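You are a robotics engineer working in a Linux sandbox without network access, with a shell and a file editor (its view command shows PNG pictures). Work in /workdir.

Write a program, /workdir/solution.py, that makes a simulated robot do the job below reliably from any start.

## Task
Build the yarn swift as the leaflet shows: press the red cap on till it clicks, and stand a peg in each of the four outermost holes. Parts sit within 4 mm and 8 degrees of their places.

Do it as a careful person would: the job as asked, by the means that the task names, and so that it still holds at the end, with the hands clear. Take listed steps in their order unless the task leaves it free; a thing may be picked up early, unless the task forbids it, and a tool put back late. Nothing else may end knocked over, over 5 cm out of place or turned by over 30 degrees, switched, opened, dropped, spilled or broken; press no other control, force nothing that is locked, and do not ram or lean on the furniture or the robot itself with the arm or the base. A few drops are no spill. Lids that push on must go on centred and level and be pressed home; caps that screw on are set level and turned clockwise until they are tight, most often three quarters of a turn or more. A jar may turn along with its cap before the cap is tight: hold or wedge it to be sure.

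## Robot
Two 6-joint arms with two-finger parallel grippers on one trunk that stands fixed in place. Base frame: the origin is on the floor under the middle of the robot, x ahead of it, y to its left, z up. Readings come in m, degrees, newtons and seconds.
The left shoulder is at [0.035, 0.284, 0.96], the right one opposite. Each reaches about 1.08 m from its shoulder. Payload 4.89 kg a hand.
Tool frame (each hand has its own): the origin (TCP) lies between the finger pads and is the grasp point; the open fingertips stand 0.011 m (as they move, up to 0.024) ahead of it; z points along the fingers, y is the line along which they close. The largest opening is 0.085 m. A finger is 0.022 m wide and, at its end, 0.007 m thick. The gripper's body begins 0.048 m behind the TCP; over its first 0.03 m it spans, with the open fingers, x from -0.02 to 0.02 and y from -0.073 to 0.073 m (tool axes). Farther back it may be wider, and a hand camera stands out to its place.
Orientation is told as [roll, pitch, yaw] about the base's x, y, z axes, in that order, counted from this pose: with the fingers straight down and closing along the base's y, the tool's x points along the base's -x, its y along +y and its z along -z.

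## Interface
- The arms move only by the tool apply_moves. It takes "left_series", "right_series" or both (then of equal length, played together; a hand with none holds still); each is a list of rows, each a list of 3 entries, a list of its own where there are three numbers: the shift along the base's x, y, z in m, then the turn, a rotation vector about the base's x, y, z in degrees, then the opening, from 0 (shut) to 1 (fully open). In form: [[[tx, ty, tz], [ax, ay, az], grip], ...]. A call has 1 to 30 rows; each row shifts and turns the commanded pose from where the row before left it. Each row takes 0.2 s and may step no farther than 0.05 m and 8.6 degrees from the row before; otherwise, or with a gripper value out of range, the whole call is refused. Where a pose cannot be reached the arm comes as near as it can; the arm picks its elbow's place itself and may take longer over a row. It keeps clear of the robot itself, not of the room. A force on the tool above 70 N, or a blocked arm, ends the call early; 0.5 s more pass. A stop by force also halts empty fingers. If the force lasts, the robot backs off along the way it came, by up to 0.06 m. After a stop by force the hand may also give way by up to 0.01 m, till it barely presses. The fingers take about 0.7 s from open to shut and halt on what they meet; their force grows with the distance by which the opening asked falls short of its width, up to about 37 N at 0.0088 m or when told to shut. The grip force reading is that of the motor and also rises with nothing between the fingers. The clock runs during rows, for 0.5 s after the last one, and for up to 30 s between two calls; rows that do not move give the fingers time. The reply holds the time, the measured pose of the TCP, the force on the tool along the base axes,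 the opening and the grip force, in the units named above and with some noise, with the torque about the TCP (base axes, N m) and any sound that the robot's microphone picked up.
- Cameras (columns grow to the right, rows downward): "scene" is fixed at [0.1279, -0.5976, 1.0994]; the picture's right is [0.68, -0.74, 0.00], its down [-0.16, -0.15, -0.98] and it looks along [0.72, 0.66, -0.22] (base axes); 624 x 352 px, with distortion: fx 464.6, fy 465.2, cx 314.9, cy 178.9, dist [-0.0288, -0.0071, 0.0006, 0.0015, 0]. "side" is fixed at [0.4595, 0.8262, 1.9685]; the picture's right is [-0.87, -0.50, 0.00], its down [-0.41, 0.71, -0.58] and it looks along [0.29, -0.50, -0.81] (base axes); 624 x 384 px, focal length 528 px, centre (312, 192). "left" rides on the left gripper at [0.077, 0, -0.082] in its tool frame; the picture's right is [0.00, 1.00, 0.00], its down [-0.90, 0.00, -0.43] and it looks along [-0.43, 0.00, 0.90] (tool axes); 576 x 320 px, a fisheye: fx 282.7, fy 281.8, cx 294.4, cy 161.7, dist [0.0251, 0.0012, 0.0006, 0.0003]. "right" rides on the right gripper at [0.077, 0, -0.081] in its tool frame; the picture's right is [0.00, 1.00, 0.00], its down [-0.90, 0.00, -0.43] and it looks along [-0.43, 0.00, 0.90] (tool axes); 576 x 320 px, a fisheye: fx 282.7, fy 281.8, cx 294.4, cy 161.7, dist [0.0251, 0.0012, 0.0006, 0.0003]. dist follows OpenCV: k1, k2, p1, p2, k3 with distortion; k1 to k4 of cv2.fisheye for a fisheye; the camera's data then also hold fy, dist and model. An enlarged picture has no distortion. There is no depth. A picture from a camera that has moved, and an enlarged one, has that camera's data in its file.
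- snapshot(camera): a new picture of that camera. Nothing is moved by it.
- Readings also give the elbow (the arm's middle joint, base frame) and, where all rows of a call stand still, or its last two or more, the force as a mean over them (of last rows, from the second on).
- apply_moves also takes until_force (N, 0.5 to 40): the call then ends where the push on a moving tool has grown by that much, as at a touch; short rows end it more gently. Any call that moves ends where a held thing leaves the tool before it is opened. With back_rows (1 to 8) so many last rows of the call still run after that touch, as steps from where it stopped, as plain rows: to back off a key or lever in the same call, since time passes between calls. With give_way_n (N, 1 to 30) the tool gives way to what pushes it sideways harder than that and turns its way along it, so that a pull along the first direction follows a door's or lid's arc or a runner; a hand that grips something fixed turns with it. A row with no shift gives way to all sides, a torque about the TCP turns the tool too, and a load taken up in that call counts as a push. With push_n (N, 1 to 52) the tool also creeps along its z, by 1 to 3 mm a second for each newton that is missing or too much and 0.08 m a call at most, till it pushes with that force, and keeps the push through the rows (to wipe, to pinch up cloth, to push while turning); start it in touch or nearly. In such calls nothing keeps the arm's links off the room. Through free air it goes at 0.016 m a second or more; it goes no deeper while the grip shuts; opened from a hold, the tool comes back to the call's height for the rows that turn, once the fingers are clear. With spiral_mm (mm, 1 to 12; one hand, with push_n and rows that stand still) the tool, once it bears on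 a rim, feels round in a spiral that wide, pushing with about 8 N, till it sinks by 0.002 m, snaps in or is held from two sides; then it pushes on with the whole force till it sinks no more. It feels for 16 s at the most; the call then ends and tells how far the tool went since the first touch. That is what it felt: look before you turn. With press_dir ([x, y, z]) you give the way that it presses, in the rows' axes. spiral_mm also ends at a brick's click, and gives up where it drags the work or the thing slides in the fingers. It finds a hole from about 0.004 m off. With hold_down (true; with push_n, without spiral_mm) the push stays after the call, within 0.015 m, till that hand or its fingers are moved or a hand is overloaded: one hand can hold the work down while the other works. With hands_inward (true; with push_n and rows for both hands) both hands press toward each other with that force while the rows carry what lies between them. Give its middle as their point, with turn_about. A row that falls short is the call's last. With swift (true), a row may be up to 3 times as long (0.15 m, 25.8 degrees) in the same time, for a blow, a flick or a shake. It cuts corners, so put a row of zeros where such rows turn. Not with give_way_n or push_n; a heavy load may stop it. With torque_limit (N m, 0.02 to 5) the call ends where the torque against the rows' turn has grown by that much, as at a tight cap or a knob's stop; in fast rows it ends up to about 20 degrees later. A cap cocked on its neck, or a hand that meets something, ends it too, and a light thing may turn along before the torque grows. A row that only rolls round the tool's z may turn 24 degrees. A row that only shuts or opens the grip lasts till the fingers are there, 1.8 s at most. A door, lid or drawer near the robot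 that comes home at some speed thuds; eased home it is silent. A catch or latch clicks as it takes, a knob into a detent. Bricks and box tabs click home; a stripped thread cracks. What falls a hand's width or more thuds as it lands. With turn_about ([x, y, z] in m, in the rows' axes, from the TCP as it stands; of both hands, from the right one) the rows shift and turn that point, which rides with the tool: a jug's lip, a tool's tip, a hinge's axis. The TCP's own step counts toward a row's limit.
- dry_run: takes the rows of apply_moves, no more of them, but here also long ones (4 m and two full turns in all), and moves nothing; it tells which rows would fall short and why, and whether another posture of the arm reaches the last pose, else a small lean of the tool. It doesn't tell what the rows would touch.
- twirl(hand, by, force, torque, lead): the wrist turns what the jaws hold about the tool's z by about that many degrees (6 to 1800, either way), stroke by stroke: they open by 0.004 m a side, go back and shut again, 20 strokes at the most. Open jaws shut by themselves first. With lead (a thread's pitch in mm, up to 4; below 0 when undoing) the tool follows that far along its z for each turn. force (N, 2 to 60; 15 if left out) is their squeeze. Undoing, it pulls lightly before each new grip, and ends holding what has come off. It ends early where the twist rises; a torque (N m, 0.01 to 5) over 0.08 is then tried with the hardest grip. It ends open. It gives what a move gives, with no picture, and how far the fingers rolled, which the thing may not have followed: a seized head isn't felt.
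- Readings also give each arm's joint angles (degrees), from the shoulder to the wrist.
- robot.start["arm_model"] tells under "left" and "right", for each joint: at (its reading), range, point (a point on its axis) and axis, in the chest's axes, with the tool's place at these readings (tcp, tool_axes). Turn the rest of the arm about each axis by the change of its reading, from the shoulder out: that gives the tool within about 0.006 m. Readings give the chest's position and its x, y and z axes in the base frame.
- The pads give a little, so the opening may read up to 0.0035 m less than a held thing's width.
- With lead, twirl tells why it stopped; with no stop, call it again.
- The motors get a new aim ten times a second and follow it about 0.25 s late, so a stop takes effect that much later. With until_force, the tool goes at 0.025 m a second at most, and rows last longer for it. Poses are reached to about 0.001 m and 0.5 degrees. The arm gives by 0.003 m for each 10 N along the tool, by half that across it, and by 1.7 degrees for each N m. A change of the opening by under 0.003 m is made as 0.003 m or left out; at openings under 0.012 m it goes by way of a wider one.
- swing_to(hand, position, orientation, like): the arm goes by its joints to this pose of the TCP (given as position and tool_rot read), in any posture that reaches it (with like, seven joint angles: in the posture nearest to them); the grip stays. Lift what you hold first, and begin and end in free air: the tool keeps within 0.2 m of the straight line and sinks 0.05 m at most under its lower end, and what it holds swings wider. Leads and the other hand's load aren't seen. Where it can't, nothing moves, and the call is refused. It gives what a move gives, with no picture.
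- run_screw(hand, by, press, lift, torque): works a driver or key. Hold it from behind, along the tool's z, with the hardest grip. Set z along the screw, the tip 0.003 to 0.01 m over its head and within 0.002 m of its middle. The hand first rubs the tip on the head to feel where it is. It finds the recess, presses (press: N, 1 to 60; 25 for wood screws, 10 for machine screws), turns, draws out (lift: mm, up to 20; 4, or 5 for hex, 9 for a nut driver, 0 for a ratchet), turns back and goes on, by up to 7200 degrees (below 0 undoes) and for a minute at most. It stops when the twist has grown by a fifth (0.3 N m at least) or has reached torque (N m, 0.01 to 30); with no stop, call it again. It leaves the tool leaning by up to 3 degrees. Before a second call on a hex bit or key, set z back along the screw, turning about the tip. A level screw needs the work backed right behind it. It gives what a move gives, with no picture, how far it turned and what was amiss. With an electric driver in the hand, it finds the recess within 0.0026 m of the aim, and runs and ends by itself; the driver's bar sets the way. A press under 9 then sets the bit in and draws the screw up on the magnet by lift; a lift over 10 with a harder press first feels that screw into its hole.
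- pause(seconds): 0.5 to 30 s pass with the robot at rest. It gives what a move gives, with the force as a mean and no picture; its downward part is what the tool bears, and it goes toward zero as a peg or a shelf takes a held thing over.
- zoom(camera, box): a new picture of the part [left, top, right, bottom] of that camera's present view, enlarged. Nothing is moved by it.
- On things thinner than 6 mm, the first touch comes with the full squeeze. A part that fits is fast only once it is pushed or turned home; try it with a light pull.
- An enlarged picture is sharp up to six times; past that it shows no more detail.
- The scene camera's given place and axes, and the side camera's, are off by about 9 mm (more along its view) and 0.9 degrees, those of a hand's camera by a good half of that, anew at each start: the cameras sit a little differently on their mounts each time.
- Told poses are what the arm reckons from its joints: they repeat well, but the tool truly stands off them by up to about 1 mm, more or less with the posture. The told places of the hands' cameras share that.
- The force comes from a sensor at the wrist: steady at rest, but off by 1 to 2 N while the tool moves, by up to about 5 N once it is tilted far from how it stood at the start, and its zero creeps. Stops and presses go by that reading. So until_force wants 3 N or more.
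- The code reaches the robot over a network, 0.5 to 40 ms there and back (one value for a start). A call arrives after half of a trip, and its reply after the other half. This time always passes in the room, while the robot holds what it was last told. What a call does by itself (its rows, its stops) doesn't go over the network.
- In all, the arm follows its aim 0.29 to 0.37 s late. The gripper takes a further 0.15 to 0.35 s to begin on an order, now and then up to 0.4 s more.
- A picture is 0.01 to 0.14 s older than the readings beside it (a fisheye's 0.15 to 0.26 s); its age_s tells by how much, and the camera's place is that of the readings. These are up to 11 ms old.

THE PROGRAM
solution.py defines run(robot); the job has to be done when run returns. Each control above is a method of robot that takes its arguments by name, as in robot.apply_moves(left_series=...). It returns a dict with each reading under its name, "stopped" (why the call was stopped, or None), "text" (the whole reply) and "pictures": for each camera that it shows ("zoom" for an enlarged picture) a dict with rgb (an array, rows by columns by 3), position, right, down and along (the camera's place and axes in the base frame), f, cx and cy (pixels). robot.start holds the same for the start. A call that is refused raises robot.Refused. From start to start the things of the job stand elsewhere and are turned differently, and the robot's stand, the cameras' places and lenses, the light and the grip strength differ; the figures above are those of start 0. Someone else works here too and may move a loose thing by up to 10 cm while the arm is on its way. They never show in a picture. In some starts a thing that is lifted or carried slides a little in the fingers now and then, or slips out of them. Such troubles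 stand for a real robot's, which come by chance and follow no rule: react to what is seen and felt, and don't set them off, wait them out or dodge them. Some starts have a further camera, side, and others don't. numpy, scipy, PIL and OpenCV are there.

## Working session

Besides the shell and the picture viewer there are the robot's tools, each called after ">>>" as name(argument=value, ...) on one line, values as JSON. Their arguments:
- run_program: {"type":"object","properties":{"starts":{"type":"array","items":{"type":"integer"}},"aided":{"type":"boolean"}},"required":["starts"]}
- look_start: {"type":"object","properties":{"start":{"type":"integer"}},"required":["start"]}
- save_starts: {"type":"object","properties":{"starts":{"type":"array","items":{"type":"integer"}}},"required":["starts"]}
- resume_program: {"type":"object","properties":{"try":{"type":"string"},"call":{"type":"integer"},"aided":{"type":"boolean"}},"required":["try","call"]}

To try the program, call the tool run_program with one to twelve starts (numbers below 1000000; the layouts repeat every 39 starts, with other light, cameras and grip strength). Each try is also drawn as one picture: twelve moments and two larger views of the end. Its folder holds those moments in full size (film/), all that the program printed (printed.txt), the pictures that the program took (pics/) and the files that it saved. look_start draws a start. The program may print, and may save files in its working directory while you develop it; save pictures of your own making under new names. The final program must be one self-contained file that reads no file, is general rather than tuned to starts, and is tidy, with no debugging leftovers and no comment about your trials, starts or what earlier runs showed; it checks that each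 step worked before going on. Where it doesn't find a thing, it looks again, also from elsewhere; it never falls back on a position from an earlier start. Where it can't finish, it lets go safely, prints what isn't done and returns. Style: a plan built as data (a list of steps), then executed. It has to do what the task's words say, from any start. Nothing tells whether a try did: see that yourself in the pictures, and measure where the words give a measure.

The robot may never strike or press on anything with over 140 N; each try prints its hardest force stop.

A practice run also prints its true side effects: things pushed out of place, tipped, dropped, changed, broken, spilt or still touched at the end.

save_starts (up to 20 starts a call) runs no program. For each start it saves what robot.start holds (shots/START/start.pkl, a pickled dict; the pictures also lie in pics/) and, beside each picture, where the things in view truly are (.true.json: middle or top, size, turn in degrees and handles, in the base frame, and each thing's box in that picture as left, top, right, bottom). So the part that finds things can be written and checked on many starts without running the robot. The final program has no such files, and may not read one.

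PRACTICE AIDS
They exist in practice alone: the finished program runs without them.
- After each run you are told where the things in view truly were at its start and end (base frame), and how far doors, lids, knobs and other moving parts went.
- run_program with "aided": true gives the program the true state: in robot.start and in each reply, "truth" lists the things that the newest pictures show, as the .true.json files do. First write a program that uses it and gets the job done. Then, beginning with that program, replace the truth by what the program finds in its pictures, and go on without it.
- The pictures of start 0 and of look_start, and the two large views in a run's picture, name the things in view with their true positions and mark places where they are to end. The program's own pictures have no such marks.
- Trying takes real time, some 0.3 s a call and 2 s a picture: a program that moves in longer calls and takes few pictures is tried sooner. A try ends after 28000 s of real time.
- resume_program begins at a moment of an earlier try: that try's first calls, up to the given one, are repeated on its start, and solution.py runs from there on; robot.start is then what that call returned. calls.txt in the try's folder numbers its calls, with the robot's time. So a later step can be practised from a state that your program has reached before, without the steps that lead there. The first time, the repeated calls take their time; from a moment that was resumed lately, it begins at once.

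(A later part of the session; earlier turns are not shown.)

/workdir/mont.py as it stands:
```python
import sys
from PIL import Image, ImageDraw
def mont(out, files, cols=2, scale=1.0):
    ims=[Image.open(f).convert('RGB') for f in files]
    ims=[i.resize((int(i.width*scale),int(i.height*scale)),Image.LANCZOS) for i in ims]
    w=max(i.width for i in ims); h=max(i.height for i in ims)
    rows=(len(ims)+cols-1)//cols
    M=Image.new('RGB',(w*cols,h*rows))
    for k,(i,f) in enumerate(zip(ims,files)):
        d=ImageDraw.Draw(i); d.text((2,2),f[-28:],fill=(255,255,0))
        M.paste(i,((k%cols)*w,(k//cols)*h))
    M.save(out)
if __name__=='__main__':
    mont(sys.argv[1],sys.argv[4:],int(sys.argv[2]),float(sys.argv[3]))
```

View /workdir/tmp/a.png

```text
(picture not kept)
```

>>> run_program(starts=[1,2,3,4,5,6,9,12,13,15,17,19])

```text
start 1: the program ran to its end; ended at 14 s after 13 calls; force stops 0; side effects: none; picture: runs/007_start1/film.png
truly, at the start (base frame, m): cross foot middle [0.772, 0.224, 0.763], turned 166.0 degrees; swift hub middle [0.635, -0.164, 0.761], turned -131.0 degrees; brass collar middle [0.765, -0.166, 0.757], turned -74.0 degrees; swift arm middle [0.85, 0.363, 0.768], turned 0.0 degrees; swift arm middle [0.85, 0.427, 0.768], turned 0.0 degrees; yarn peg middle [0.825, -0.18, 0.803], turned -90.0 degrees; yarn peg middle [0.825, -0.23, 0.803], turned -90.0 degrees; yarn peg middle [0.825, -0.28, 0.803], turned -90.0 degrees; yarn peg middle [0.825, -0.33, 0.803], turned -90.0 degrees; spindle cap middle [0.874, -0.342, 0.76], turned -138.0 degrees; spindle foot middle [0.835, 0.045, 0.802], turned -45.0 degrees; yarn swift project board middle [0.84, 0.045, 0.753], turned -90.0 degrees
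truly, at the end (base frame, m): cross foot middle [0.772, 0.224, 0.763], turned 166.0 degrees; swift hub middle [0.635, -0.164, 0.761], turned -131.0 degrees; brass collar middle [0.765, -0.166, 0.757], turned -74.0 degrees; swift arm middle [0.85, 0.363, 0.768], turned 0.0 degrees; swift arm middle [0.85, 0.427, 0.768], turned 0.0 degrees; yarn peg middle [0.825, -0.18, 0.803], turned -90.0 degrees; yarn peg middle [0.825, -0.23, 0.803], turned -90.0 degrees; yarn peg middle [0.825, -0.28, 0.803], turned -90.0 degrees; yarn peg middle [0.825, -0.33, 0.803], turned -90.0 degrees; spindle cap middle [0.874, -0.342, 0.76], turned -138.0 degrees
right go [ 0.55 -0.45  1.05] 0 0 err mm [0.1 0.2 0.4] deg [ 0.1 -0.2  0. ] None [] t 1.5 F [0.6, 0.1, 0.2] w 0.0853 [-19.4, -1.2, 0.0, 105.0, 103.9, 89.9, -19.3] 1.4
left go [0.64 0.08 1.03] 0 5 err mm [-0.2 -0.3  0.3] deg [-0.1  -0.    0.09] None [] t 3.4 F [0.2, 0.9, -0.4] w 0.0853 [19.5, 22.0, 0.0, 81.4, 108.1, 91.6, 19.5] 1.5
left go [0.79 0.22 1.03] 0 5 err mm [-0.6  0.9 -0.6] deg [ 0.1  -0.1   0.01] None [] t 5.3 F [-0.2, -0.6, 0.0] w 0.0853 [5.2, 33.6, 0.0, 64.1, 102.7, 90.6, 5.3] 1.8
left go [0.64 0.38 1.03] 0 5 err mm [0.4 0.  0. ] deg [ 0.1  -0.2   0.01] None [] t 7.2 F [-0.1, -0.1, -0.3] w 0.0853 [-9.7, 9.5, 0.0, 97.9, 112.5, 89.2, -9.6] 1.7
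right go [ 0.64 -0.08  1.03] 0 5 err mm [-0.2  0.4 -0.8] deg [-0.2  -0.    0.18] None [] t 9.9 F [0.3, -0.5, -0.7] w 0.0853 [19.6, 22.1, 0.0, 81.4, 108.1, 91.8, 19.3] 2.1
right go [ 0.79 -0.22  1.03] 0 5 err mm [ 0.2 -1.2  0.1] deg [ 0.3  -0.2  -0.27] None [] t 11.8 F [0.3, 0.5, -0.6] w 0.0853 [5.1, 33.6, 0.0, 64.1, 102.8, 90.2, 5.3] 1.5
right go [ 0.64 -0.38  1.03] 0 5 err mm [-0.2  0.2  0.4] deg [-0.   0.1  0.2] None [] t 13.7 F [0.8, 0.7, -0.6] w 0.0853 [-9.7, 9.5, 0.0, 97.7, 112.1, 89.2, -9.9] 1.7

start 2: the program ran to its end; ended at 15 s after 13 calls; force stops 0; side effects: none; picture: runs/007_start2/film.png
truly, at the start (base frame, m): cross foot middle [0.83, 0.298, 0.763], turned 27.0 degrees; swift hub middle [0.66, -0.005, 0.764], turned 170.0 degrees; brass collar middle [0.917, -0.103, 0.757], turned -5.0 degrees; swift arm middle [0.85, 0.413, 0.768], turned 0.0 degrees; swift arm middle [0.85, 0.477, 0.768], turned 0.0 degrees; yarn peg middle [0.825, -0.13, 0.803], turned -90.0 degrees; yarn peg middle [0.825, -0.18, 0.803], turned -90.0 degrees; yarn peg middle [0.825, -0.23, 0.803], turned -90.0 degrees; yarn peg middle [0.825, -0.28, 0.803], turned -90.0 degrees; spindle cap middle [0.784, -0.405, 0.753], turned 137.0 degrees; spindle foot middle [0.835, 0.095, 0.802], turned -45.0 degrees; yarn swift project board middle [0.84, 0.095, 0.753], turned -90.0 degrees
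truly, at the end (base frame, m): cross foot middle [0.83, 0.298, 0.763], turned 27.0 degrees; swift hub middle [0.66, -0.005, 0.764], turned 170.0 degrees; brass collar middle [0.917, -0.103, 0.757], turned -5.0 degrees; swift arm middle [0.85, 0.413, 0.768], turned 0.0 degrees; swift arm middle [0.85, 0.477, 0.768], turned 0.0 degrees; yarn peg middle [0.825, -0.13, 0.803], turned -90.0 degrees; yarn peg middle [0.825, -0.18, 0.803], turned -90.0 degrees; yarn peg middle [0.825, -0.23, 0.803], turned -90.0 degrees; yarn peg middle [0.825, -0.28, 0.803], turned -90.0 degrees; spindle cap middle [0.784, -0.405, 0.753], turned 137.0 degrees; spindle foot middle [0.835, 0.095, 0.802], turned -45.0 degrees
right go [ 0.55 -0.45  1.05] 0 0 err mm [ 0.4 -0.2  0.5] deg [ 0.2 -0.1  0. ] None [] t 2.1 F [0.3, -0.5, 0.1] w 0.0852 [-19.4, -1.1, 0.0, 104.8, 103.7, 89.8, -19.4] 1.8
left go [0.64 0.08 1.03] 0 5 err mm [0.  0.5 0.1] deg [0.3  0.   0.23] None [] t 4.0 F [-0.2, 0.8, 0.1] w 0.0852 [19.6, 22.0, 0.0, 81.3, 108.0, 91.9, 19.7] 1.6
left go [0.79 0.22 1.03] 0 5 err mm [0.6 0.4 0. ] deg [-0.3   0.1  -0.23] None [] t 6.0 F [0.2, 0.0, 0.3] w 0.0852 [5.1, 33.8, 0.0, 63.6, 102.3, 90.2, 4.9] 1.7
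left go [0.64 0.38 1.03] 0 5 err mm [-0.3 -0.3  0.3] deg [ 0.  -0.1  0.1] None [] t 8.1 F [0.0, -0.1, 0.3] w 0.0852 [-9.7, 9.4, 0.0, 97.9, 112.3, 89.2, -9.6] 1.5
right go [ 0.64 -0.08  1.03] 0 5 err mm [-0.8  0.1 -0.3] deg [ 0.   0.2 -0.2] None [] t 10.9 F [-0.2, 0.0, 0.2] w 0.0852 [19.5, 22.0, 0.0, 81.4, 108.0, 91.6, 19.7] 2.6
right go [ 0.79 -0.22  1.03] 0 5 err mm [ 0.5 -0.9 -0.2] deg [ 0.2  -0.2   0.32] None [] t 12.8 F [-0.4, 0.6, -0.2] w 0.0852 [5.1, 33.6, 0.0, 64.1, 102.9, 90.3, 4.8] 1.5
right go [ 0.64 -0.38  1.03] 0 5 err mm [ 0.6  0.9 -0.3] deg [-0.1   0.   -0.21] None [] t 14.8 F [0.3, 0.5, -0.2] w 0.0852 [-9.6, 9.6, 0.0, 97.7, 112.2, 89.3, -9.3] 1.6

start 3: the program ran to its end; ended at 14 s after 13 calls; force stops 0; side effects: none; picture: runs/007_start3/film.png
truly, at the start (base frame, m): cross foot middle [0.905, 0.28, 0.763], turned -170.0 degrees; swift hub middle [0.874, -0.392, 0.764], turned -169.0 degrees; brass collar middle [0.938, -0.196, 0.757], turned 176.0 degrees; swift arm middle [0.9, 0.363, 0.768], turned 0.0 degrees; swift arm middle [0.9, 0.427, 0.768], turned 0.0 degrees; yarn peg middle [0.875, -0.18, 0.803], turned -90.0 degrees; yarn peg middle [0.875, -0.23, 0.803], turned -90.0 degrees; yarn peg middle [0.875, -0.28, 0.803], turned -90.0 degrees; yarn peg middle [0.875, -0.33, 0.803], turned -90.0 degrees; spindle cap middle [0.739, -0.376, 0.76], turned -108.0 degrees; spindle foot middle [0.885, 0.045, 0.802], turned -45.0 degrees; yarn swift project board middle [0.89, 0.045, 0.753], turned -90.0 degrees
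truly, at the end (base frame, m): cross foot middle [0.905, 0.28, 0.763], turned -170.0 degrees; swift hub middle [0.874, -0.392, 0.764], turned -169.0 degrees; brass collar middle [0.938, -0.196, 0.757], turned 176.0 degrees; swift arm middle [0.9, 0.363, 0.768], turned 0.0 degrees; swift arm middle [0.9, 0.427, 0.768], turned 0.0 degrees; yarn peg middle [0.875, -0.18, 0.803], turned -90.0 degrees; yarn peg middle [0.875, -0.23, 0.803], turned -90.0 degrees; yarn peg middle [0.875, -0.28, 0.803], turned -90.0 degrees; yarn peg middle [0.875, -0.33, 0.803], turned -90.0 degrees; spindle cap middle [0.739, -0.376, 0.76], turned -108.0 degrees
right go [ 0.55 -0.45  1.05] 0 0 err mm [-0.1 -0.3 -0.3] deg [0.2 0.  0. ] None [] t 1.5 F [-0.1, 0.7, 0.1] w 0.0851 [-19.5, -1.2, 0.0, 104.9, 103.7, 89.8, -19.5] 1.5
left go [0.64 0.08 1.03] 0 5 err mm [-0.2  0.6 -0.6] deg [0.2  0.2  0.22] None [] t 3.2 F [-0.1, 0.8, -0.5] w 0.0851 [19.5, 22.1, 0.0, 81.3, 107.9, 91.8, 19.6] 1.6
left go [0.79 0.22 1.03] 0 5 err mm [-0.1  0.   0.3] deg [-0.2  -0.2  -0.32] None [] t 5.1 F [0.0, 0.1, -0.3] w 0.0851 [5.2, 33.6, 0.0, 64.0, 102.7, 90.2, 4.9] 1.6
left go [0.64 0.38 1.03] 0 5 err mm [-0.7 -0.1 -0.5] deg [0. 0. 0.] None [] t 7.0 F [-0.4, 0.2, -0.8] w 0.0851 [-9.7, 9.5, 0.0, 97.9, 112.3, 89.2, -9.7] 1.7
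right go [ 0.64 -0.08  1.03] 0 5 err mm [-0.4 -0.2  0.2] deg [-0.1   0.3  -0.21] None [] t 9.7 F [-0.1, -1.0, -0.6] w 0.0851 [19.5, 22.1, 0.0, 81.2, 107.7, 91.7, 19.6] 2.3
right go [ 0.79 -0.22  1.03] 0 5 err mm [ 0.4 -0.4 -0.1] deg [ 0.  -0.3  0.2] None [] t 11.7 F [0.8, 0.3, -0.3] w 0.0851 [5.3, 33.6, 0.0, 64.1, 103.0, 90.5, 5.0] 1.6
right go [ 0.64 -0.38  1.03] 0 5 err mm [-0.1  0.3  0.1] deg [0.3  0.   0.23] None [] t 13.6 F [0.1, 0.4, 0.0] w 0.0851 [-9.8, 9.5, 0.0, 97.8, 112.2, 88.8, -10.0] 1.7

start 4: the program ran to its end; ended at 14 s after 13 calls; force stops 0; side effects: none; picture: runs/007_start4/film.png
truly, at the start (base frame, m): cross foot middle [0.875, 0.285, 0.763], turned 0.0 degrees; swift hub middle [0.824, -0.288, 0.764], turned -7.0 degrees; brass collar middle [0.717, 0.026, 0.757], turned -111.0 degrees; swift arm middle [0.9, 0.363, 0.768], turned 0.0 degrees; swift arm middle [0.9, 0.427, 0.768], turned 0.0 degrees; yarn peg middle [0.875, -0.18, 0.803], turned -90.0 degrees; yarn peg middle [0.875, -0.23, 0.803], turned -90.0 degrees; yarn peg middle [0.875, -0.28, 0.803], turned -90.0 degrees; yarn peg middle [0.875, -0.33, 0.803], turned -90.0 degrees; spindle cap middle [0.997, -0.095, 0.76], turned -156.0 degrees
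truly, at the end (base frame, m): cross foot middle [0.875, 0.285, 0.763], turned 0.0 degrees; swift hub middle [0.824, -0.288, 0.764], turned -7.0 degrees; brass collar middle [0.717, 0.026, 0.757], turned -111.0 degrees; swift arm middle [0.9, 0.363, 0.768], turned 0.0 degrees; swift arm middle [0.9, 0.427, 0.768], turned 0.0 degrees; yarn peg middle [0.875, -0.18, 0.803], turned -90.0 degrees; yarn peg middle [0.875, -0.23, 0.803], turned -90.0 degrees; yarn peg middle [0.875, -0.28, 0.803], turned -90.0 degrees; yarn peg middle [0.875, -0.33, 0.803], turned -90.0 degrees; spindle cap middle [0.997, -0.095, 0.76], turned -156.0 degrees
right go [ 0.55 -0.45  1.05] 0 0 err mm [ 0.1  0.7 -0.5] deg [0.  0.  0.1] None [] t 1.8 F [0.3, -0.4, 0.0] w 0.0851 [-19.3, -1.2, 0.0, 104.9, 103.7, 90.0, -19.3] 1.5
left go [0.64 0.08 1.03] 0 5 err mm [-0.6 -0.5  0.2] deg [-0.  -0.   0.1] None [] t 4.0 F [0.3, 0.4, 0.1] w 0.0851 [19.6, 22.0, 0.0, 81.4, 108.1, 91.7, 19.6] 1.4
left go [0.79 0.22 1.03] 0 5 err mm [ 0.1  0.5 -0.1] deg [ 0.  -0.   0.2] None [] t 5.9 F [-0.3, -0.4, 0.2] w 0.0851 [5.2, 33.7, 0.0, 63.8, 102.4, 90.4, 5.4] 1.6
left go [0.64 0.38 1.03] 0 5 err mm [-0.2 -0.7 -0.2] deg [-0.  -0.  -0.3] None [] t 7.9 F [-0.1, -0.4, 0.5] w 0.0851 [-9.7, 9.5, 0.0, 97.9, 112.3, 89.1, -10.0] 1.5
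right go [ 0.64 -0.08  1.03] 0 5 err mm [-0.2  0.   0.1] deg [-0.1   0.4  -0.31] None [] t 10.6 F [-0.1, -0.5, -0.7] w 0.0851 [19.5, 22.2, 0.0, 81.0, 107.5, 91.7, 19.7] 2.2
right go [ 0.79 -0.22  1.03] 0 5 err mm [-0.2 -0.3  0. ] deg [0.2  0.   0.22] None [] t 12.4 F [-0.5, -0.4, 0.0] w 0.0851 [5.2, 33.6, 0.0, 63.9, 102.6, 90.3, 5.0] 1.5
right go [ 0.64 -0.38  1.03] 0 5 err mm [ 0.  -0.1 -0.1] deg [-0.3  -0.4   0.17] None [] t 14.5 F [-0.1, -0.1, -0.2] w 0.0851 [-9.7, 9.3, 0.0, 98.2, 112.9, 89.4, -9.9] 1.7

start 5: the program ran to its end; ended at 13 s after 13 calls; force stops 0; side effects: none; picture: runs/007_start5/film.png
truly, at the start (base frame, m): cross foot middle [0.778, 0.228, 0.763], turned 0.0 degrees; swift hub middle [0.661, -0.098, 0.764], turned -148.0 degrees; brass collar middle [0.906, -0.323, 0.757], turned 123.0 degrees; swift arm middle [0.85, 0.363, 0.768], turned 0.0 degrees; swift arm middle [0.85, 0.427, 0.768], turned 0.0 degrees; yarn peg middle [0.825, -0.18, 0.803], turned -90.0 degrees; yarn peg middle [0.825, -0.23, 0.803], turned -90.0 degrees; yarn peg middle [0.825, -0.28, 0.803], turned -90.0 degrees; yarn peg middle [0.825, -0.33, 0.803], turned -90.0 degrees; spindle cap middle [0.773, -0.257, 0.76], turned 38.0 degrees; spindle foot middle [0.835, 0.045, 0.802], turned -45.0 degrees; yarn swift project board middle [0.84, 0.045, 0.753], turned -90.0 degrees
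truly, at the end (base frame, m): cross foot middle [0.778, 0.228, 0.763], turned 0.0 degrees; swift hub middle [0.661, -0.098, 0.764], turned -148.0 degrees; brass collar middle [0.906, -0.323, 0.757], turned 123.0 degrees; swift arm middle [0.85, 0.363, 0.768], turned 0.0 degrees; swift arm middle [0.85, 0.427, 0.768], turned 0.0 degrees; yarn peg middle [0.825, -0.18, 0.803], turned -90.0 degrees; yarn peg middle [0.825, -0.23, 0.803], turned -90.0 degrees; yarn peg middle [0.825, -0.28, 0.803], turned -90.0 degrees; yarn peg middle [0.825, -0.33, 0.803], turned -90.0 degrees; spindle cap middle [0.773, -0.257, 0.76], turned 38.0 degrees
right go [ 0.55 -0.45  1.05] 0 0 err mm [ 0.  -0.8  0.4] deg [0.2 0.  0. ] None [] t 2.0 F [-0.1, 0.5, 0.3] w 0.0851 [-19.5, -1.2, 0.0, 104.9, 103.6, 89.8, -19.5] 1.6
left go [0.64 0.08 1.03] 0 5 err mm [ 0.   0.2 -0.1] deg [0.2  0.1  0.12] None [] t 3.6 F [-0.5, 0.2, -0.4] w 0.0851 [19.6, 22.1, 0.0, 81.2, 107.9, 91.9, 19.6] 1.2
left go [0.79 0.22 1.03] 0 5 err mm [-0.4  0.4 -0.1] deg [-0.3  -0.    0.07] None [] t 5.4 F [-0.6, 0.2, -0.4] w 0.0851 [5.1, 33.6, 0.0, 64.0, 102.6, 90.1, 5.2] 1.2
left go [0.64 0.38 1.03] 0 5 err mm [ 0.1 -0.1 -0.3] deg [ 0.2  -0.2   0.02] None [] t 7.2 F [-0.2, 0.4, -0.4] w 0.0851 [-9.7, 9.4, 0.0, 98.0, 112.6, 89.3, -9.6] 1.5
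right go [ 0.64 -0.08  1.03] 0 5 err mm [-0.3  0.7  0.1] deg [-0.3  -0.    0.07] None [] t 9.8 F [0.3, -0.4, 0.4] w 0.0851 [19.7, 22.1, 0.0, 81.3, 108.0, 92.0, 19.5] 1.9
right go [ 0.79 -0.22  1.03] 0 5 err mm [ 0.7 -0.9  0.3] deg [ 0.3  -0.1   0.13] None [] t 11.7 F [-0.1, -0.4, 0.1] w 0.0851 [5.1, 33.7, 0.0, 63.9, 102.7, 90.2, 5.0] 1.5
right go [ 0.64 -0.38  1.03] 0 5 err mm [-0.4  0.7 -0.3] deg [-0.2  -0.2  -0.42] None [] t 13.5 F [0.5, 0.0, 0.5] w 0.0851 [-9.6, 9.4, 0.0, 98.0, 112.6, 89.4, -9.2] 1.5

start 6: the program ran to its end; ended at 13 s after 13 calls; force stops 0; side effects: none; picture: runs/007_start6/film.png
truly, at the start (base frame, m): cross foot middle [0.737, 0.23, 0.762], turned -17.0 degrees; swift hub middle [0.898, -0.135, 0.764], turned 59.0 degrees; brass collar middle [0.764, -0.34, 0.757], turned 123.0 degrees; swift arm middle [0.85, 0.363, 0.768], turned 0.0 degrees; swift arm middle [0.85, 0.427, 0.768], turned 0.0 degrees; yarn peg middle [0.825, -0.18, 0.803], turned -90.0 degrees; yarn peg middle [0.825, -0.23, 0.803], turned -90.0 degrees; yarn peg middle [0.825, -0.28, 0.803], turned -90.0 degrees; yarn peg middle [0.825, -0.33, 0.803], turned -90.0 degrees; spindle cap middle [0.652, -0.299, 0.76], turned 93.0 degrees; spindle foot middle [0.835, 0.045, 0.802], turned -45.0 degrees; yarn swift project board middle [0.84, 0.045, 0.753], turned -90.0 degrees
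truly, at the end (base frame, m): cross foot middle [0.737, 0.23, 0.762], turned -17.0 degrees; swift hub middle [0.898, -0.135, 0.764], turned 59.0 degrees; brass collar middle [0.764, -0.34, 0.757], turned 123.0 degrees; swift arm middle [0.85, 0.363, 0.768], turned 0.0 degrees; swift arm middle [0.85, 0.427, 0.768], turned 0.0 degrees; yarn peg middle [0.825, -0.18, 0.803], turned -90.0 degrees; yarn peg middle [0.825, -0.23, 0.803], turned -90.0 degrees; yarn peg middle [0.825, -0.28, 0.803], turned -90.0 degrees; yarn peg middle [0.825, -0.33, 0.803], turned -90.0 degrees; spindle cap middle [0.652, -0.299, 0.76], turned 93.0 degrees
right go [ 0.55 -0.45  1.05] 0 0 err mm [0.  0.  0.6] deg [ 0.2 -0.1  0. ] None [] t 1.5 F [-0.2, 0.5, 0.3] w 0.0853 [-19.5, -1.2, 0.0, 104.8, 103.6, 89.7, -19.5] 1.3
left go [0.64 0.08 1.03] 0 5 err mm [-0.5 -0.2 -0.6] deg [-0.   0.2  0.1] None [] t 2.9 F [0.0, 0.0, 0.7] w 0.0853 [19.5, 22.1, 0.0, 81.4, 108.0, 91.7, 19.5] 1.2
left go [0.79 0.22 1.03] 0 5 err mm [0.8 0.5 0.3] deg [ 0.  -0.3  0.1] None [] t 4.8 F [-0.1, -0.2, 0.0] w 0.0853 [5.3, 33.6, 0.0, 63.9, 102.8, 90.5, 5.3] 1.5
left go [0.64 0.38 1.03] 0 5 err mm [-1.  -0.3 -0.2] deg [-0.1   0.1   0.09] None [] t 6.6 F [0.6, 0.4, 0.0] w 0.0853 [-9.8, 9.4, 0.0, 97.9, 112.2, 89.1, -9.7] 1.6
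right go [ 0.64 -0.08  1.03] 0 5 err mm [ 0.4 -0.2 -1. ] deg [-0.  -0.1 -0.3] None [] t 9.4 F [0.2, 0.0, 0.1] w 0.0853 [19.5, 22.0, 0.0, 81.6, 108.5, 91.7, 19.7] 2.2
right go [ 0.79 -0.22  1.03] 0 5 err mm [-0.3 -0.1  0. ] deg [ 0.1  -0.2   0.21] None [] t 11.2 F [0.4, 0.0, -0.1] w 0.0853 [5.3, 33.6, 0.0, 64.0, 102.8, 90.4, 5.0] 1.5
right go [ 0.64 -0.38  1.03] 0 5 err mm [-0.1 -0.3  0.4] deg [-0.   0.2  0.2] None [] t 13.1 F [0.5, 0.6, 0.2] w 0.0853 [-9.8, 9.6, 0.0, 97.6, 111.9, 89.1, -10.0] 1.5

start 9: the program ran to its end; ended at 15 s after 13 calls; force stops 0; side effects: none; picture: runs/007_start9/film.png
truly, at the start (base frame, m): cross foot middle [0.796, 0.211, 0.763], turned -169.0 degrees; swift hub middle [0.685, -0.309, 0.764], turned -112.0 degrees; brass collar middle [0.639, -0.185, 0.753], turned 48.0 degrees; swift arm middle [0.85, 0.363, 0.768], turned 0.0 degrees; swift arm middle [0.85, 0.427, 0.768], turned 0.0 degrees; yarn peg middle [0.825, -0.18, 0.803], turned -90.0 degrees; yarn peg middle [0.825, -0.23, 0.803], turned -90.0 degrees; yarn peg middle [0.825, -0.28, 0.803], turned -90.0 degrees; yarn peg middle [0.825, -0.33, 0.803], turned -90.0 degrees; spindle cap middle [0.899, -0.188, 0.76], turned -22.0 degrees
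truly, at the end (base frame, m): cross foot middle [0.796, 0.211, 0.763], turned -169.0 degrees; swift hub middle [0.685, -0.309, 0.764], turned -112.0 degrees; brass collar middle [0.639, -0.185, 0.753], turned 48.0 degrees; swift arm middle [0.85, 0.363, 0.768], turned 0.0 degrees; swift arm middle [0.85, 0.427, 0.768], turned 0.0 degrees; yarn peg middle [0.825, -0.18, 0.803], turned -90.0 degrees; yarn peg middle [0.825, -0.23, 0.803], turned -90.0 degrees; yarn peg middle [0.825, -0.28, 0.803], turned -90.0 degrees; yarn peg middle [0.825, -0.33, 0.803], turned -90.0 degrees; spindle cap middle [0.899, -0.188, 0.76], turned -22.0 degrees
right go [ 0.55 -0.45  1.05] 0 0 err mm [-0.6 -1.2  0.2] deg [-0.1  0.1 -0.1] None [] t 2.7 F [-0.1, -1.0, 0.5] w 0.0852 [-19.5, -1.2, 0.0, 104.8, 103.6, 90.1, -19.4] 2.2
left go [0.64 0.08 1.03] 0 5 err mm [ 0.4  0.2 -0.8] deg [-0.1   0.1   0.09] None [] t 4.5 F [-0.4, 0.7, -0.6] w 0.0852 [19.4, 22.0, 0.0, 81.5, 108.2, 91.5, 19.4] 1.6
left go [0.79 0.22 1.03] 0 5 err mm [-0.9  0.3  0.2] deg [ 0.  -0.1  0. ] None [] t 6.4 F [-0.2, 0.0, -0.6] w 0.0852 [5.3, 33.5, 0.0, 64.0, 102.7, 90.5, 5.3] 1.8
left go [0.64 0.38 1.03] 0 5 err mm [ 0.4 -0.3  0.8] deg [ 0.  -0.3  0. ] None [] t 8.2 F [0.2, 0.2, -0.1] w 0.0852 [-9.7, 9.4, 0.0, 97.9, 112.6, 89.1, -9.6] 1.5
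right go [ 0.64 -0.08  1.03] 0 5 err mm [0.2 0.4 0.2] deg [ 0.1  -0.1   0.01] None [] t 10.9 F [0.7, 0.0, 0.3] w 0.0852 [19.5, 22.0, 0.0, 81.5, 108.3, 91.6, 19.4] 2.2
right go [ 0.79 -0.22  1.03] 0 5 err mm [ 1.2 -0.2  0.8] deg [ 0.1  -0.1   0.01] None [] t 13.6 F [0.0, 0.0, -0.1] w 0.0852 [5.2, 33.8, 0.0, 63.6, 102.5, 90.3, 5.2] 2.2
right go [ 0.64 -0.38  1.03] 0 5 err mm [-0.2  0.4 -0.2] deg [-0.1  -0.    0.09] None [] t 15.4 F [0.7, 0.3, -0.1] w 0.0852 [-9.7, 9.5, 0.0, 97.8, 112.2, 89.2, -9.7] 1.5

start 12: the program ran to its end; ended at 13 s after 13 calls; force stops 0; side effects: none; picture: runs/007_start12/film.png
truly, at the start (base frame, m): cross foot middle [0.825, 0.185, 0.763], turned 0.0 degrees; swift hub middle [0.887, -0.425, 0.764], turned -51.0 degrees; brass collar middle [0.912, -0.318, 0.757], turned -81.0 degrees; swift arm middle [0.85, 0.263, 0.768], turned 0.0 degrees; swift arm middle [0.85, 0.327, 0.768], turned 0.0 degrees; yarn peg middle [0.825, -0.28, 0.803], turned -90.0 degrees; yarn peg middle [0.825, -0.33, 0.803], turned -90.0 degrees; yarn peg middle [0.825, -0.38, 0.803], turned -90.0 degrees; yarn peg middle [0.825, -0.43, 0.803], turned -90.0 degrees; spindle cap middle [0.75, -0.206, 0.76], turned 34.0 degrees; spindle foot middle [0.835, -0.055, 0.802], turned -45.0 degrees; yarn swift project board middle [0.84, -0.055, 0.753], turned -90.0 degrees
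truly, at the end (base frame, m): cross foot middle [0.825, 0.185, 0.763], turned 0.0 degrees; swift hub middle [0.887, -0.425, 0.764], turned -51.0 degrees; brass collar middle [0.912, -0.318, 0.757], turned -81.0 degrees; swift arm middle [0.85, 0.263, 0.768], turned 0.0 degrees; swift arm middle [0.85, 0.327, 0.768], turned 0.0 degrees; yarn peg middle [0.825, -0.28, 0.803], turned -90.0 degrees; yarn peg middle [0.825, -0.33, 0.803], turned -90.0 degrees; yarn peg middle [0.825, -0.38, 0.803], turned -90.0 degrees; yarn peg middle [0.825, -0.43, 0.803], turned -90.0 degrees; spindle cap middle [0.75, -0.206, 0.76], turned 34.0 degrees
right go [ 0.55 -0.45  1.05] 0 0 err mm [-0.2 -0.3 -0.1] deg [ 0.1  0.1 -0.1] None [] t 1.3 F [0.3, 0.9, -0.3] w 0.0853 [-19.4, -1.1, 0.0, 104.8, 103.5, 89.9, -19.3] 1.2
left go [0.64 0.08 1.03] 0 5 err mm [-0.5 -0.3  0.2] deg [0. 0. 0.] None [] t 2.6 F [0.3, 0.1, -0.4] w 0.0853 [19.5, 22.0, 0.0, 81.4, 108.1, 91.6, 19.5] 1.1
left go [0.79 0.22 1.03] 0 5 err mm [0.3 0.8 0.2] deg [-0.1   0.1  -0.01] None [] t 4.6 F [-0.1, -0.5, -0.2] w 0.0853 [5.2, 33.8, 0.0, 63.7, 102.4, 90.3, 5.2] 1.5
left go [0.64 0.38 1.03] 0 5 err mm [ 0.  -0.3 -0.3] deg [-0.1  -0.1  -0.01] None [] t 6.5 F [0.7, -0.3, -0.2] w 0.0853 [-9.7, 9.5, 0.0, 97.9, 112.3, 89.0, -9.7] 1.6
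right go [ 0.64 -0.08  1.03] 0 5 err mm [-0.6 -0.2  0.5] deg [ 0.1  -0.3  -0.09] None [] t 9.2 F [0.0, -0.4, -0.7] w 0.0853 [19.5, 21.8, 0.0, 81.8, 108.6, 91.7, 19.5] 2.3
right go [ 0.79 -0.22  1.03] 0 5 err mm [ 0.  -0.6 -0.7] deg [-0.1   0.4  -0.01] None [] t 11.1 F [-0.4, 0.7, 0.2] w 0.0853 [5.3, 34.0, 0.0, 63.4, 101.9, 90.6, 5.3] 1.6
right go [ 0.64 -0.38  1.03] 0 5 err mm [ 0.1  0.2 -0.1] deg [ 0.2  -0.4   0.42] None [] t 13.1 F [-0.4, 1.0, -0.3] w 0.0853 [-9.8, 9.4, 0.0, 98.1, 112.7, 88.9, -10.2] 1.7

start 13: the program ran to its end; ended at 14 s after 13 calls; force stops 0; side effects: none; picture: runs/007_start13/film.png
truly, at the start (base frame, m): cross foot middle [0.802, 0.161, 0.762], turned -9.0 degrees; swift hub middle [0.965, -0.346, 0.764], turned -4.0 degrees; brass collar middle [0.867, -0.432, 0.757], turned -159.0 degrees; swift arm middle [0.9, 0.313, 0.768], turned 0.0 degrees; swift arm middle [0.9, 0.377, 0.768], turned 0.0 degrees; yarn peg middle [0.875, -0.23, 0.803], turned -90.0 degrees; yarn peg middle [0.875, -0.28, 0.803], turned -90.0 degrees; yarn peg middle [0.875, -0.33, 0.803], turned -90.0 degrees; yarn peg middle [0.875, -0.38, 0.803], turned -90.0 degrees; spindle cap middle [0.811, -0.16, 0.76], turned -80.0 degrees
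truly, at the end (base frame, m): cross foot middle [0.802, 0.161, 0.762], turned -9.0 degrees; swift hub middle [0.965, -0.346, 0.764], turned -4.0 degrees; brass collar middle [0.867, -0.432, 0.757], turned -159.0 degrees; swift arm middle [0.9, 0.313, 0.768], turned 0.0 degrees; swift arm middle [0.9, 0.377, 0.768], turned 0.0 degrees; yarn peg middle [0.875, -0.23, 0.803], turned -90.0 degrees; yarn peg middle [0.875, -0.28, 0.803], turned -90.0 degrees; yarn peg middle [0.875, -0.33, 0.803], turned -90.0 degrees; yarn peg middle [0.875, -0.38, 0.803], turned -90.0 degrees; spindle cap middle [0.811, -0.16, 0.76], turned -80.0 degrees
right go [ 0.55 -0.45  1.05] 0 0 err mm [ 0.2 -0.3  0.1] deg [ 0.1 -0.1  0. ] None [] t 1.4 F [-0.1, 0.2, 0.0] w 0.0853 [-19.4, -1.2, 0.0, 104.9, 103.7, 89.9, -19.4] 1.2
left go [0.64 0.08 1.03] 0 5 err mm [-0.3  0.   0. ] deg [0.  0.1 0. ] None [] t 3.1 F [0.0, 0.1, 0.3] w 0.0853 [19.5, 22.0, 0.0, 81.4, 108.0, 91.6, 19.5] 1.4
left go [0.79 0.22 1.03] 0 5 err mm [ 0.   1.2 -0.5] deg [ 0.  -0.1  0. ] None [] t 5.0 F [0.2, -0.4, 0.1] w 0.0853 [5.2, 33.7, 0.0, 63.9, 102.7, 90.4, 5.2] 1.8
left go [0.64 0.38 1.03] 0 5 err mm [-0.1  0.   0.5] deg [ 0.  -0.3  0. ] None [] t 7.0 F [0.3, -0.7, -0.5] w 0.0853 [-9.8, 9.4, 0.0, 98.0, 112.5, 89.1, -9.7] 1.7
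right go [ 0.64 -0.08  1.03] 0 5 err mm [-0.9  0.3 -0.2] deg [ 0.   0.1 -0.1] None [] t 9.8 F [0.3, 0.0, 0.3] w 0.0853 [19.5, 22.0, 0.0, 81.5, 108.1, 91.7, 19.6] 2.4
right go [ 0.79 -0.22  1.03] 0 5 err mm [ 0.3 -0.5  0.1] deg [ 0.   0.1 -0.2] None [] t 11.8 F [0.0, 1.5, 0.4] w 0.0853 [5.2, 33.8, 0.0, 63.5, 102.2, 90.4, 5.4] 1.7
right go [ 0.64 -0.38  1.03] 0 5 err mm [-0.7 -0.1  0.2] deg [ 0.  -0.   0.3] None [] t 13.7 F [0.1, 0.7, 0.6] w 0.0853 [-9.8, 9.4, 0.0, 97.8, 112.1, 89.1, -10.1] 1.9

start 15: the program ran to its end; ended at 14 s after 13 calls; force stops 0; side effects: none; picture: runs/007_start15/film.png
truly, at the start (base frame, m): cross foot middle [0.762, 0.24, 0.763], turned 169.0 degrees; swift hub middle [0.638, -0.253, 0.761], turned 142.0 degrees; brass collar middle [0.714, -0.119, 0.757], turned -42.0 degrees; swift arm middle [0.85, 0.363, 0.768], turned 0.0 degrees; swift arm middle [0.85, 0.427, 0.768], turned 0.0 degrees; yarn peg middle [0.825, -0.18, 0.803], turned -90.0 degrees; yarn peg middle [0.825, -0.23, 0.803], turned -90.0 degrees; yarn peg middle [0.825, -0.28, 0.803], turned -90.0 degrees; yarn peg middle [0.825, -0.33, 0.803], turned -90.0 degrees; spindle cap middle [0.797, -0.107, 0.76], turned 89.0 degrees
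truly, at the end (base frame, m): cross foot middle [0.762, 0.24, 0.763], turned 169.0 degrees; swift hub middle [0.638, -0.253, 0.761], turned 142.0 degrees; brass collar middle [0.714, -0.119, 0.757], turned -42.0 degrees; swift arm middle [0.85, 0.363, 0.768], turned 0.0 degrees; swift arm middle [0.85, 0.427, 0.768], turned 0.0 degrees; yarn peg middle [0.825, -0.18, 0.803], turned -90.0 degrees; yarn peg middle [0.825, -0.23, 0.803], turned -90.0 degrees; yarn peg middle [0.825, -0.28, 0.803], turned -90.0 degrees; yarn peg middle [0.825, -0.33, 0.803], turned -90.0 degrees; spindle cap middle [0.797, -0.107, 0.76], turned 89.0 degrees
right go [ 0.55 -0.45  1.05] 0 0 err mm [-0.4 -0.1  0.3] deg [ 0.2 -0.2  0. ] None [] t 1.5 F [0.2, 0.2, -0.3] w 0.0851 [-19.5, -1.3, 0.0, 105.0, 103.8, 89.8, -19.4] 0.9
left go [0.64 0.08 1.03] 0 5 err mm [0.1 0.2 0.3] deg [-0.   0.1  0.2] None [] t 3.5 F [-0.6, 0.3, 0.0] w 0.0851 [19.5, 22.1, 0.0, 81.3, 107.9, 91.7, 19.6] 2.0
left go [0.79 0.22 1.03] 0 5 err mm [0.2 0.5 0.1] deg [-0.1   0.1  -0.31] None [] t 5.4 F [-0.4, 0.0, 0.1] w 0.0851 [5.2, 33.8, 0.0, 63.6, 102.2, 90.4, 4.9] 1.4
left go [0.64 0.38 1.03] 0 5 err mm [-0.5 -0.5  0.3] deg [ 0.2  -0.2   0.02] None [] t 7.3 F [-0.2, -0.2, -0.2] w 0.0851 [-9.6, 9.4, 0.0, 98.0, 112.5, 89.3, -9.6] 1.3
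right go [ 0.64 -0.08  1.03] 0 5 err mm [0.1 0.5 0.5] deg [-0.   0.1  0.2] None [] t 10.2 F [0.4, 0.1, 0.5] w 0.0851 [19.5, 22.1, 0.0, 81.2, 107.9, 91.6, 19.2] 2.2
right go [ 0.79 -0.22  1.03] 0 5 err mm [-0.2 -0.9 -0.1] deg [-0.1   0.   -0.21] None [] t 12.0 F [-0.2, 0.4, -0.8] w 0.0851 [5.2, 33.7, 0.0, 63.9, 102.5, 90.6, 5.4] 1.8
right go [ 0.64 -0.38  1.03] 0 5 err mm [ 0.2 -0.1 -0.1] deg [ 0.1  -0.3  -0.19] None [] t 13.9 F [0.2, 0.3, -0.1] w 0.0851 [-9.8, 9.4, 0.0, 98.1, 112.7, 89.0, -9.6] 1.9

start 17: the program ran to its end; ended at 13 s after 13 calls; force stops 0; side effects: none; picture: runs/007_start17/film.png
truly, at the start (base frame, m): cross foot middle [0.66, -0.003, 0.763], turned -100.0 degrees; swift hub middle [0.662, -0.295, 0.764], turned -112.0 degrees; brass collar middle [0.927, -0.232, 0.757], turned 33.0 degrees; swift arm middle [0.85, 0.363, 0.768], turned 0.0 degrees; swift arm middle [0.85, 0.427, 0.768], turned 0.0 degrees; yarn peg middle [0.825, -0.18, 0.803], turned -90.0 degrees; yarn peg middle [0.825, -0.23, 0.803], turned -90.0 degrees; yarn peg middle [0.825, -0.28, 0.803], turned -90.0 degrees; yarn peg middle [0.825, -0.33, 0.803], turned -90.0 degrees; spindle cap middle [0.778, -0.347, 0.76], turned 69.0 degrees; spindle foot middle [0.835, 0.045, 0.802], turned -45.0 degrees
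truly, at the end (base frame, m): cross foot middle [0.66, -0.003, 0.763], turned -100.0 degrees; swift hub middle [0.662, -0.295, 0.764], turned -112.0 degrees; brass collar middle [0.927, -0.232, 0.757], turned 33.0 degrees; swift arm middle [0.85, 0.363, 0.768], turned 0.0 degrees; swift arm middle [0.85, 0.427, 0.768], turned 0.0 degrees; yarn peg middle [0.825, -0.18, 0.803], turned -90.0 degrees; yarn peg middle [0.825, -0.23, 0.803], turned -90.0 degrees; yarn peg middle [0.825, -0.28, 0.803], turned -90.0 degrees; yarn peg middle [0.825, -0.33, 0.803], turned -90.0 degrees; spindle cap middle [0.778, -0.347, 0.76], turned 69.0 degrees
right go [ 0.55 -0.45  1.05] 0 0 err mm [-0.1  0.4  0.1] deg [ 0.  -0.1  0. ] None [] t 1.3 F [-0.1, -0.1, 0.7] w 0.0851 [-19.3, -1.2, 0.0, 104.9, 103.8, 89.9, -19.4] 1.1
left go [0.64 0.08 1.03] 0 5 err mm [ 0.2  0.3 -0.4] deg [0.1  0.1  0.11] None [] t 2.7 F [-0.2, 0.3, 0.0] w 0.0851 [19.5, 22.1, 0.0, 81.3, 108.0, 91.7, 19.5] 1.2
left go [0.79 0.22 1.03] 0 5 err mm [ 0.2 -0.1 -0.2] deg [0.1  0.1  0.11] None [] t 4.6 F [-0.6, 0.2, -0.4] w 0.0851 [5.3, 33.8, 0.0, 63.6, 102.2, 90.5, 5.4] 1.5
left go [0.64 0.38 1.03] 0 5 err mm [-0.2 -0.7  0.3] deg [-0.1  -0.3  -0.01] None [] t 6.4 F [0.0, 0.6, 0.1] w 0.0851 [-9.7, 9.4, 0.0, 98.0, 112.5, 89.0, -9.7] 1.5
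right go [ 0.64 -0.08  1.03] 0 5 err mm [-0.5  0.1  0.3] deg [ 0.1   0.2  -0.19] None [] t 9.1 F [0.3, -0.2, 0.4] w 0.0851 [19.5, 22.0, 0.0, 81.3, 107.9, 91.5, 19.6] 2.2
right go [ 0.79 -0.22  1.03] 0 5 err mm [ 0.6 -0.1 -0.4] deg [ 0.  -0.2  0.3] None [] t 10.9 F [-0.1, 0.9, 0.0] w 0.0851 [5.2, 33.7, 0.0, 64.0, 102.8, 90.4, 4.9] 1.6
right go [ 0.64 -0.38  1.03] 0 5 err mm [-0.3  0.3  0.1] deg [-0.  -0.1 -0.1] None [] t 12.8 F [0.3, 0.7, 0.2] w 0.0851 [-9.7, 9.4, 0.0, 97.9, 112.3, 89.2, -9.5] 1.7

start 19: the program ran to its end; ended at 14 s after 13 calls; force stops 0; side effects: none; picture: runs/007_start19/film.png
truly, at the start (base frame, m): cross foot middle [0.875, 0.235, 0.763], turned 0.0 degrees; swift hub middle [0.941, -0.253, 0.764], turned 41.0 degrees; brass collar middle [0.726, -0.168, 0.757], turned 119.0 degrees; swift arm middle [0.9, 0.313, 0.768], turned 0.0 degrees; swift arm middle [0.9, 0.377, 0.768], turned 0.0 degrees; yarn peg middle [0.875, -0.23, 0.803], turned -90.0 degrees; yarn peg middle [0.875, -0.28, 0.803], turned -90.0 degrees; yarn peg middle [0.875, -0.33, 0.803], turned -90.0 degrees; yarn peg middle [0.875, -0.38, 0.803], turned -90.0 degrees; spindle cap middle [0.674, -0.374, 0.753], turned 98.0 degrees
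truly, at the end (base frame, m): cross foot middle [0.875, 0.235, 0.763], turned 0.0 degrees; swift hub middle [0.941, -0.253, 0.764], turned 41.0 degrees; brass collar middle [0.726, -0.168, 0.757], turned 119.0 degrees; swift arm middle [0.9, 0.313, 0.768], turned 0.0 degrees; swift arm middle [0.9, 0.377, 0.768], turned 0.0 degrees; yarn peg middle [0.875, -0.23, 0.803], turned -90.0 degrees; yarn peg middle [0.875, -0.28, 0.803], turned -90.0 degrees; yarn peg middle [0.875, -0.33, 0.803], turned -90.0 degrees; yarn peg middle [0.875, -0.38, 0.803], turned -90.0 degrees; spindle cap middle [0.674, -0.374, 0.753], turned 98.0 degrees
right go [ 0.55 -0.45  1.05] 0 0 err mm [-0.6  0.2 -0.1] deg [ 0.2 -0.1  0. ] None [] t 1.5 F [-0.3, 0.4, -0.3] w 0.0852 [-19.4, -1.3, 0.0, 105.0, 103.8, 89.8, -19.4] 1.3
left go [0.64 0.08 1.03] 0 5 err mm [-0.4  0.3 -0.4] deg [0.1  0.2  0.11] None [] t 3.2 F [-0.3, 0.7, 0.2] w 0.0852 [19.5, 22.1, 0.0, 81.3, 107.9, 91.7, 19.5] 1.5
left go [0.79 0.22 1.03] 0 5 err mm [ 0.2 -0.3  0. ] deg [-0.2  -0.3   0.08] None [] t 5.1 F [-0.4, 0.1, 0.3] w 0.0852 [5.2, 33.6, 0.0, 64.1, 102.9, 90.3, 5.3] 1.7
left go [0.64 0.38 1.03] 0 5 err mm [ 0.3 -0.4  0.5] deg [ 0.2  -0.1   0.02] None [] t 7.0 F [-0.1, 0.0, -0.1] w 0.0852 [-9.6, 9.5, 0.0, 97.8, 112.3, 89.3, -9.6] 1.7
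right go [ 0.64 -0.08  1.03] 0 5 err mm [-0.3  0.2 -0.2] deg [ 0.  -0.2  0.2] None [] t 9.7 F [-0.1, -0.3, 0.0] w 0.0852 [19.6, 22.0, 0.0, 81.6, 108.4, 91.7, 19.3] 2.2
right go [ 0.79 -0.22  1.03] 0 5 err mm [ 0.5 -0.3 -0.1] deg [ 0.1   0.1  -0.29] None [] t 11.6 F [-0.2, 0.9, 0.2] w 0.0852 [5.2, 33.9, 0.0, 63.6, 102.3, 90.3, 5.5] 1.5
right go [ 0.64 -0.38  1.03] 0 5 err mm [0.  0.7 0.3] deg [ 0.1  -0.   -0.29] None [] t 13.5 F [0.1, 0.1, -0.3] w 0.0852 [-9.7, 9.5, 0.0, 97.8, 112.2, 89.0, -9.4] 1.6
```

```bash
cd /workdir; ls runs; python3 mont.py tmp/b.png 3 1 $(ls runs/*_start19/pics/*.png runs/*_start1/pics/*.png | grep -v 000_)
```

```text
002_start0
003_start2
004_start0
005_start0
006_start0
007_start1
007_start12
007_start13
007_start15
007_start17
007_start19
007_start2
007_start3
007_start4
007_start5
007_start6
007_start9
```

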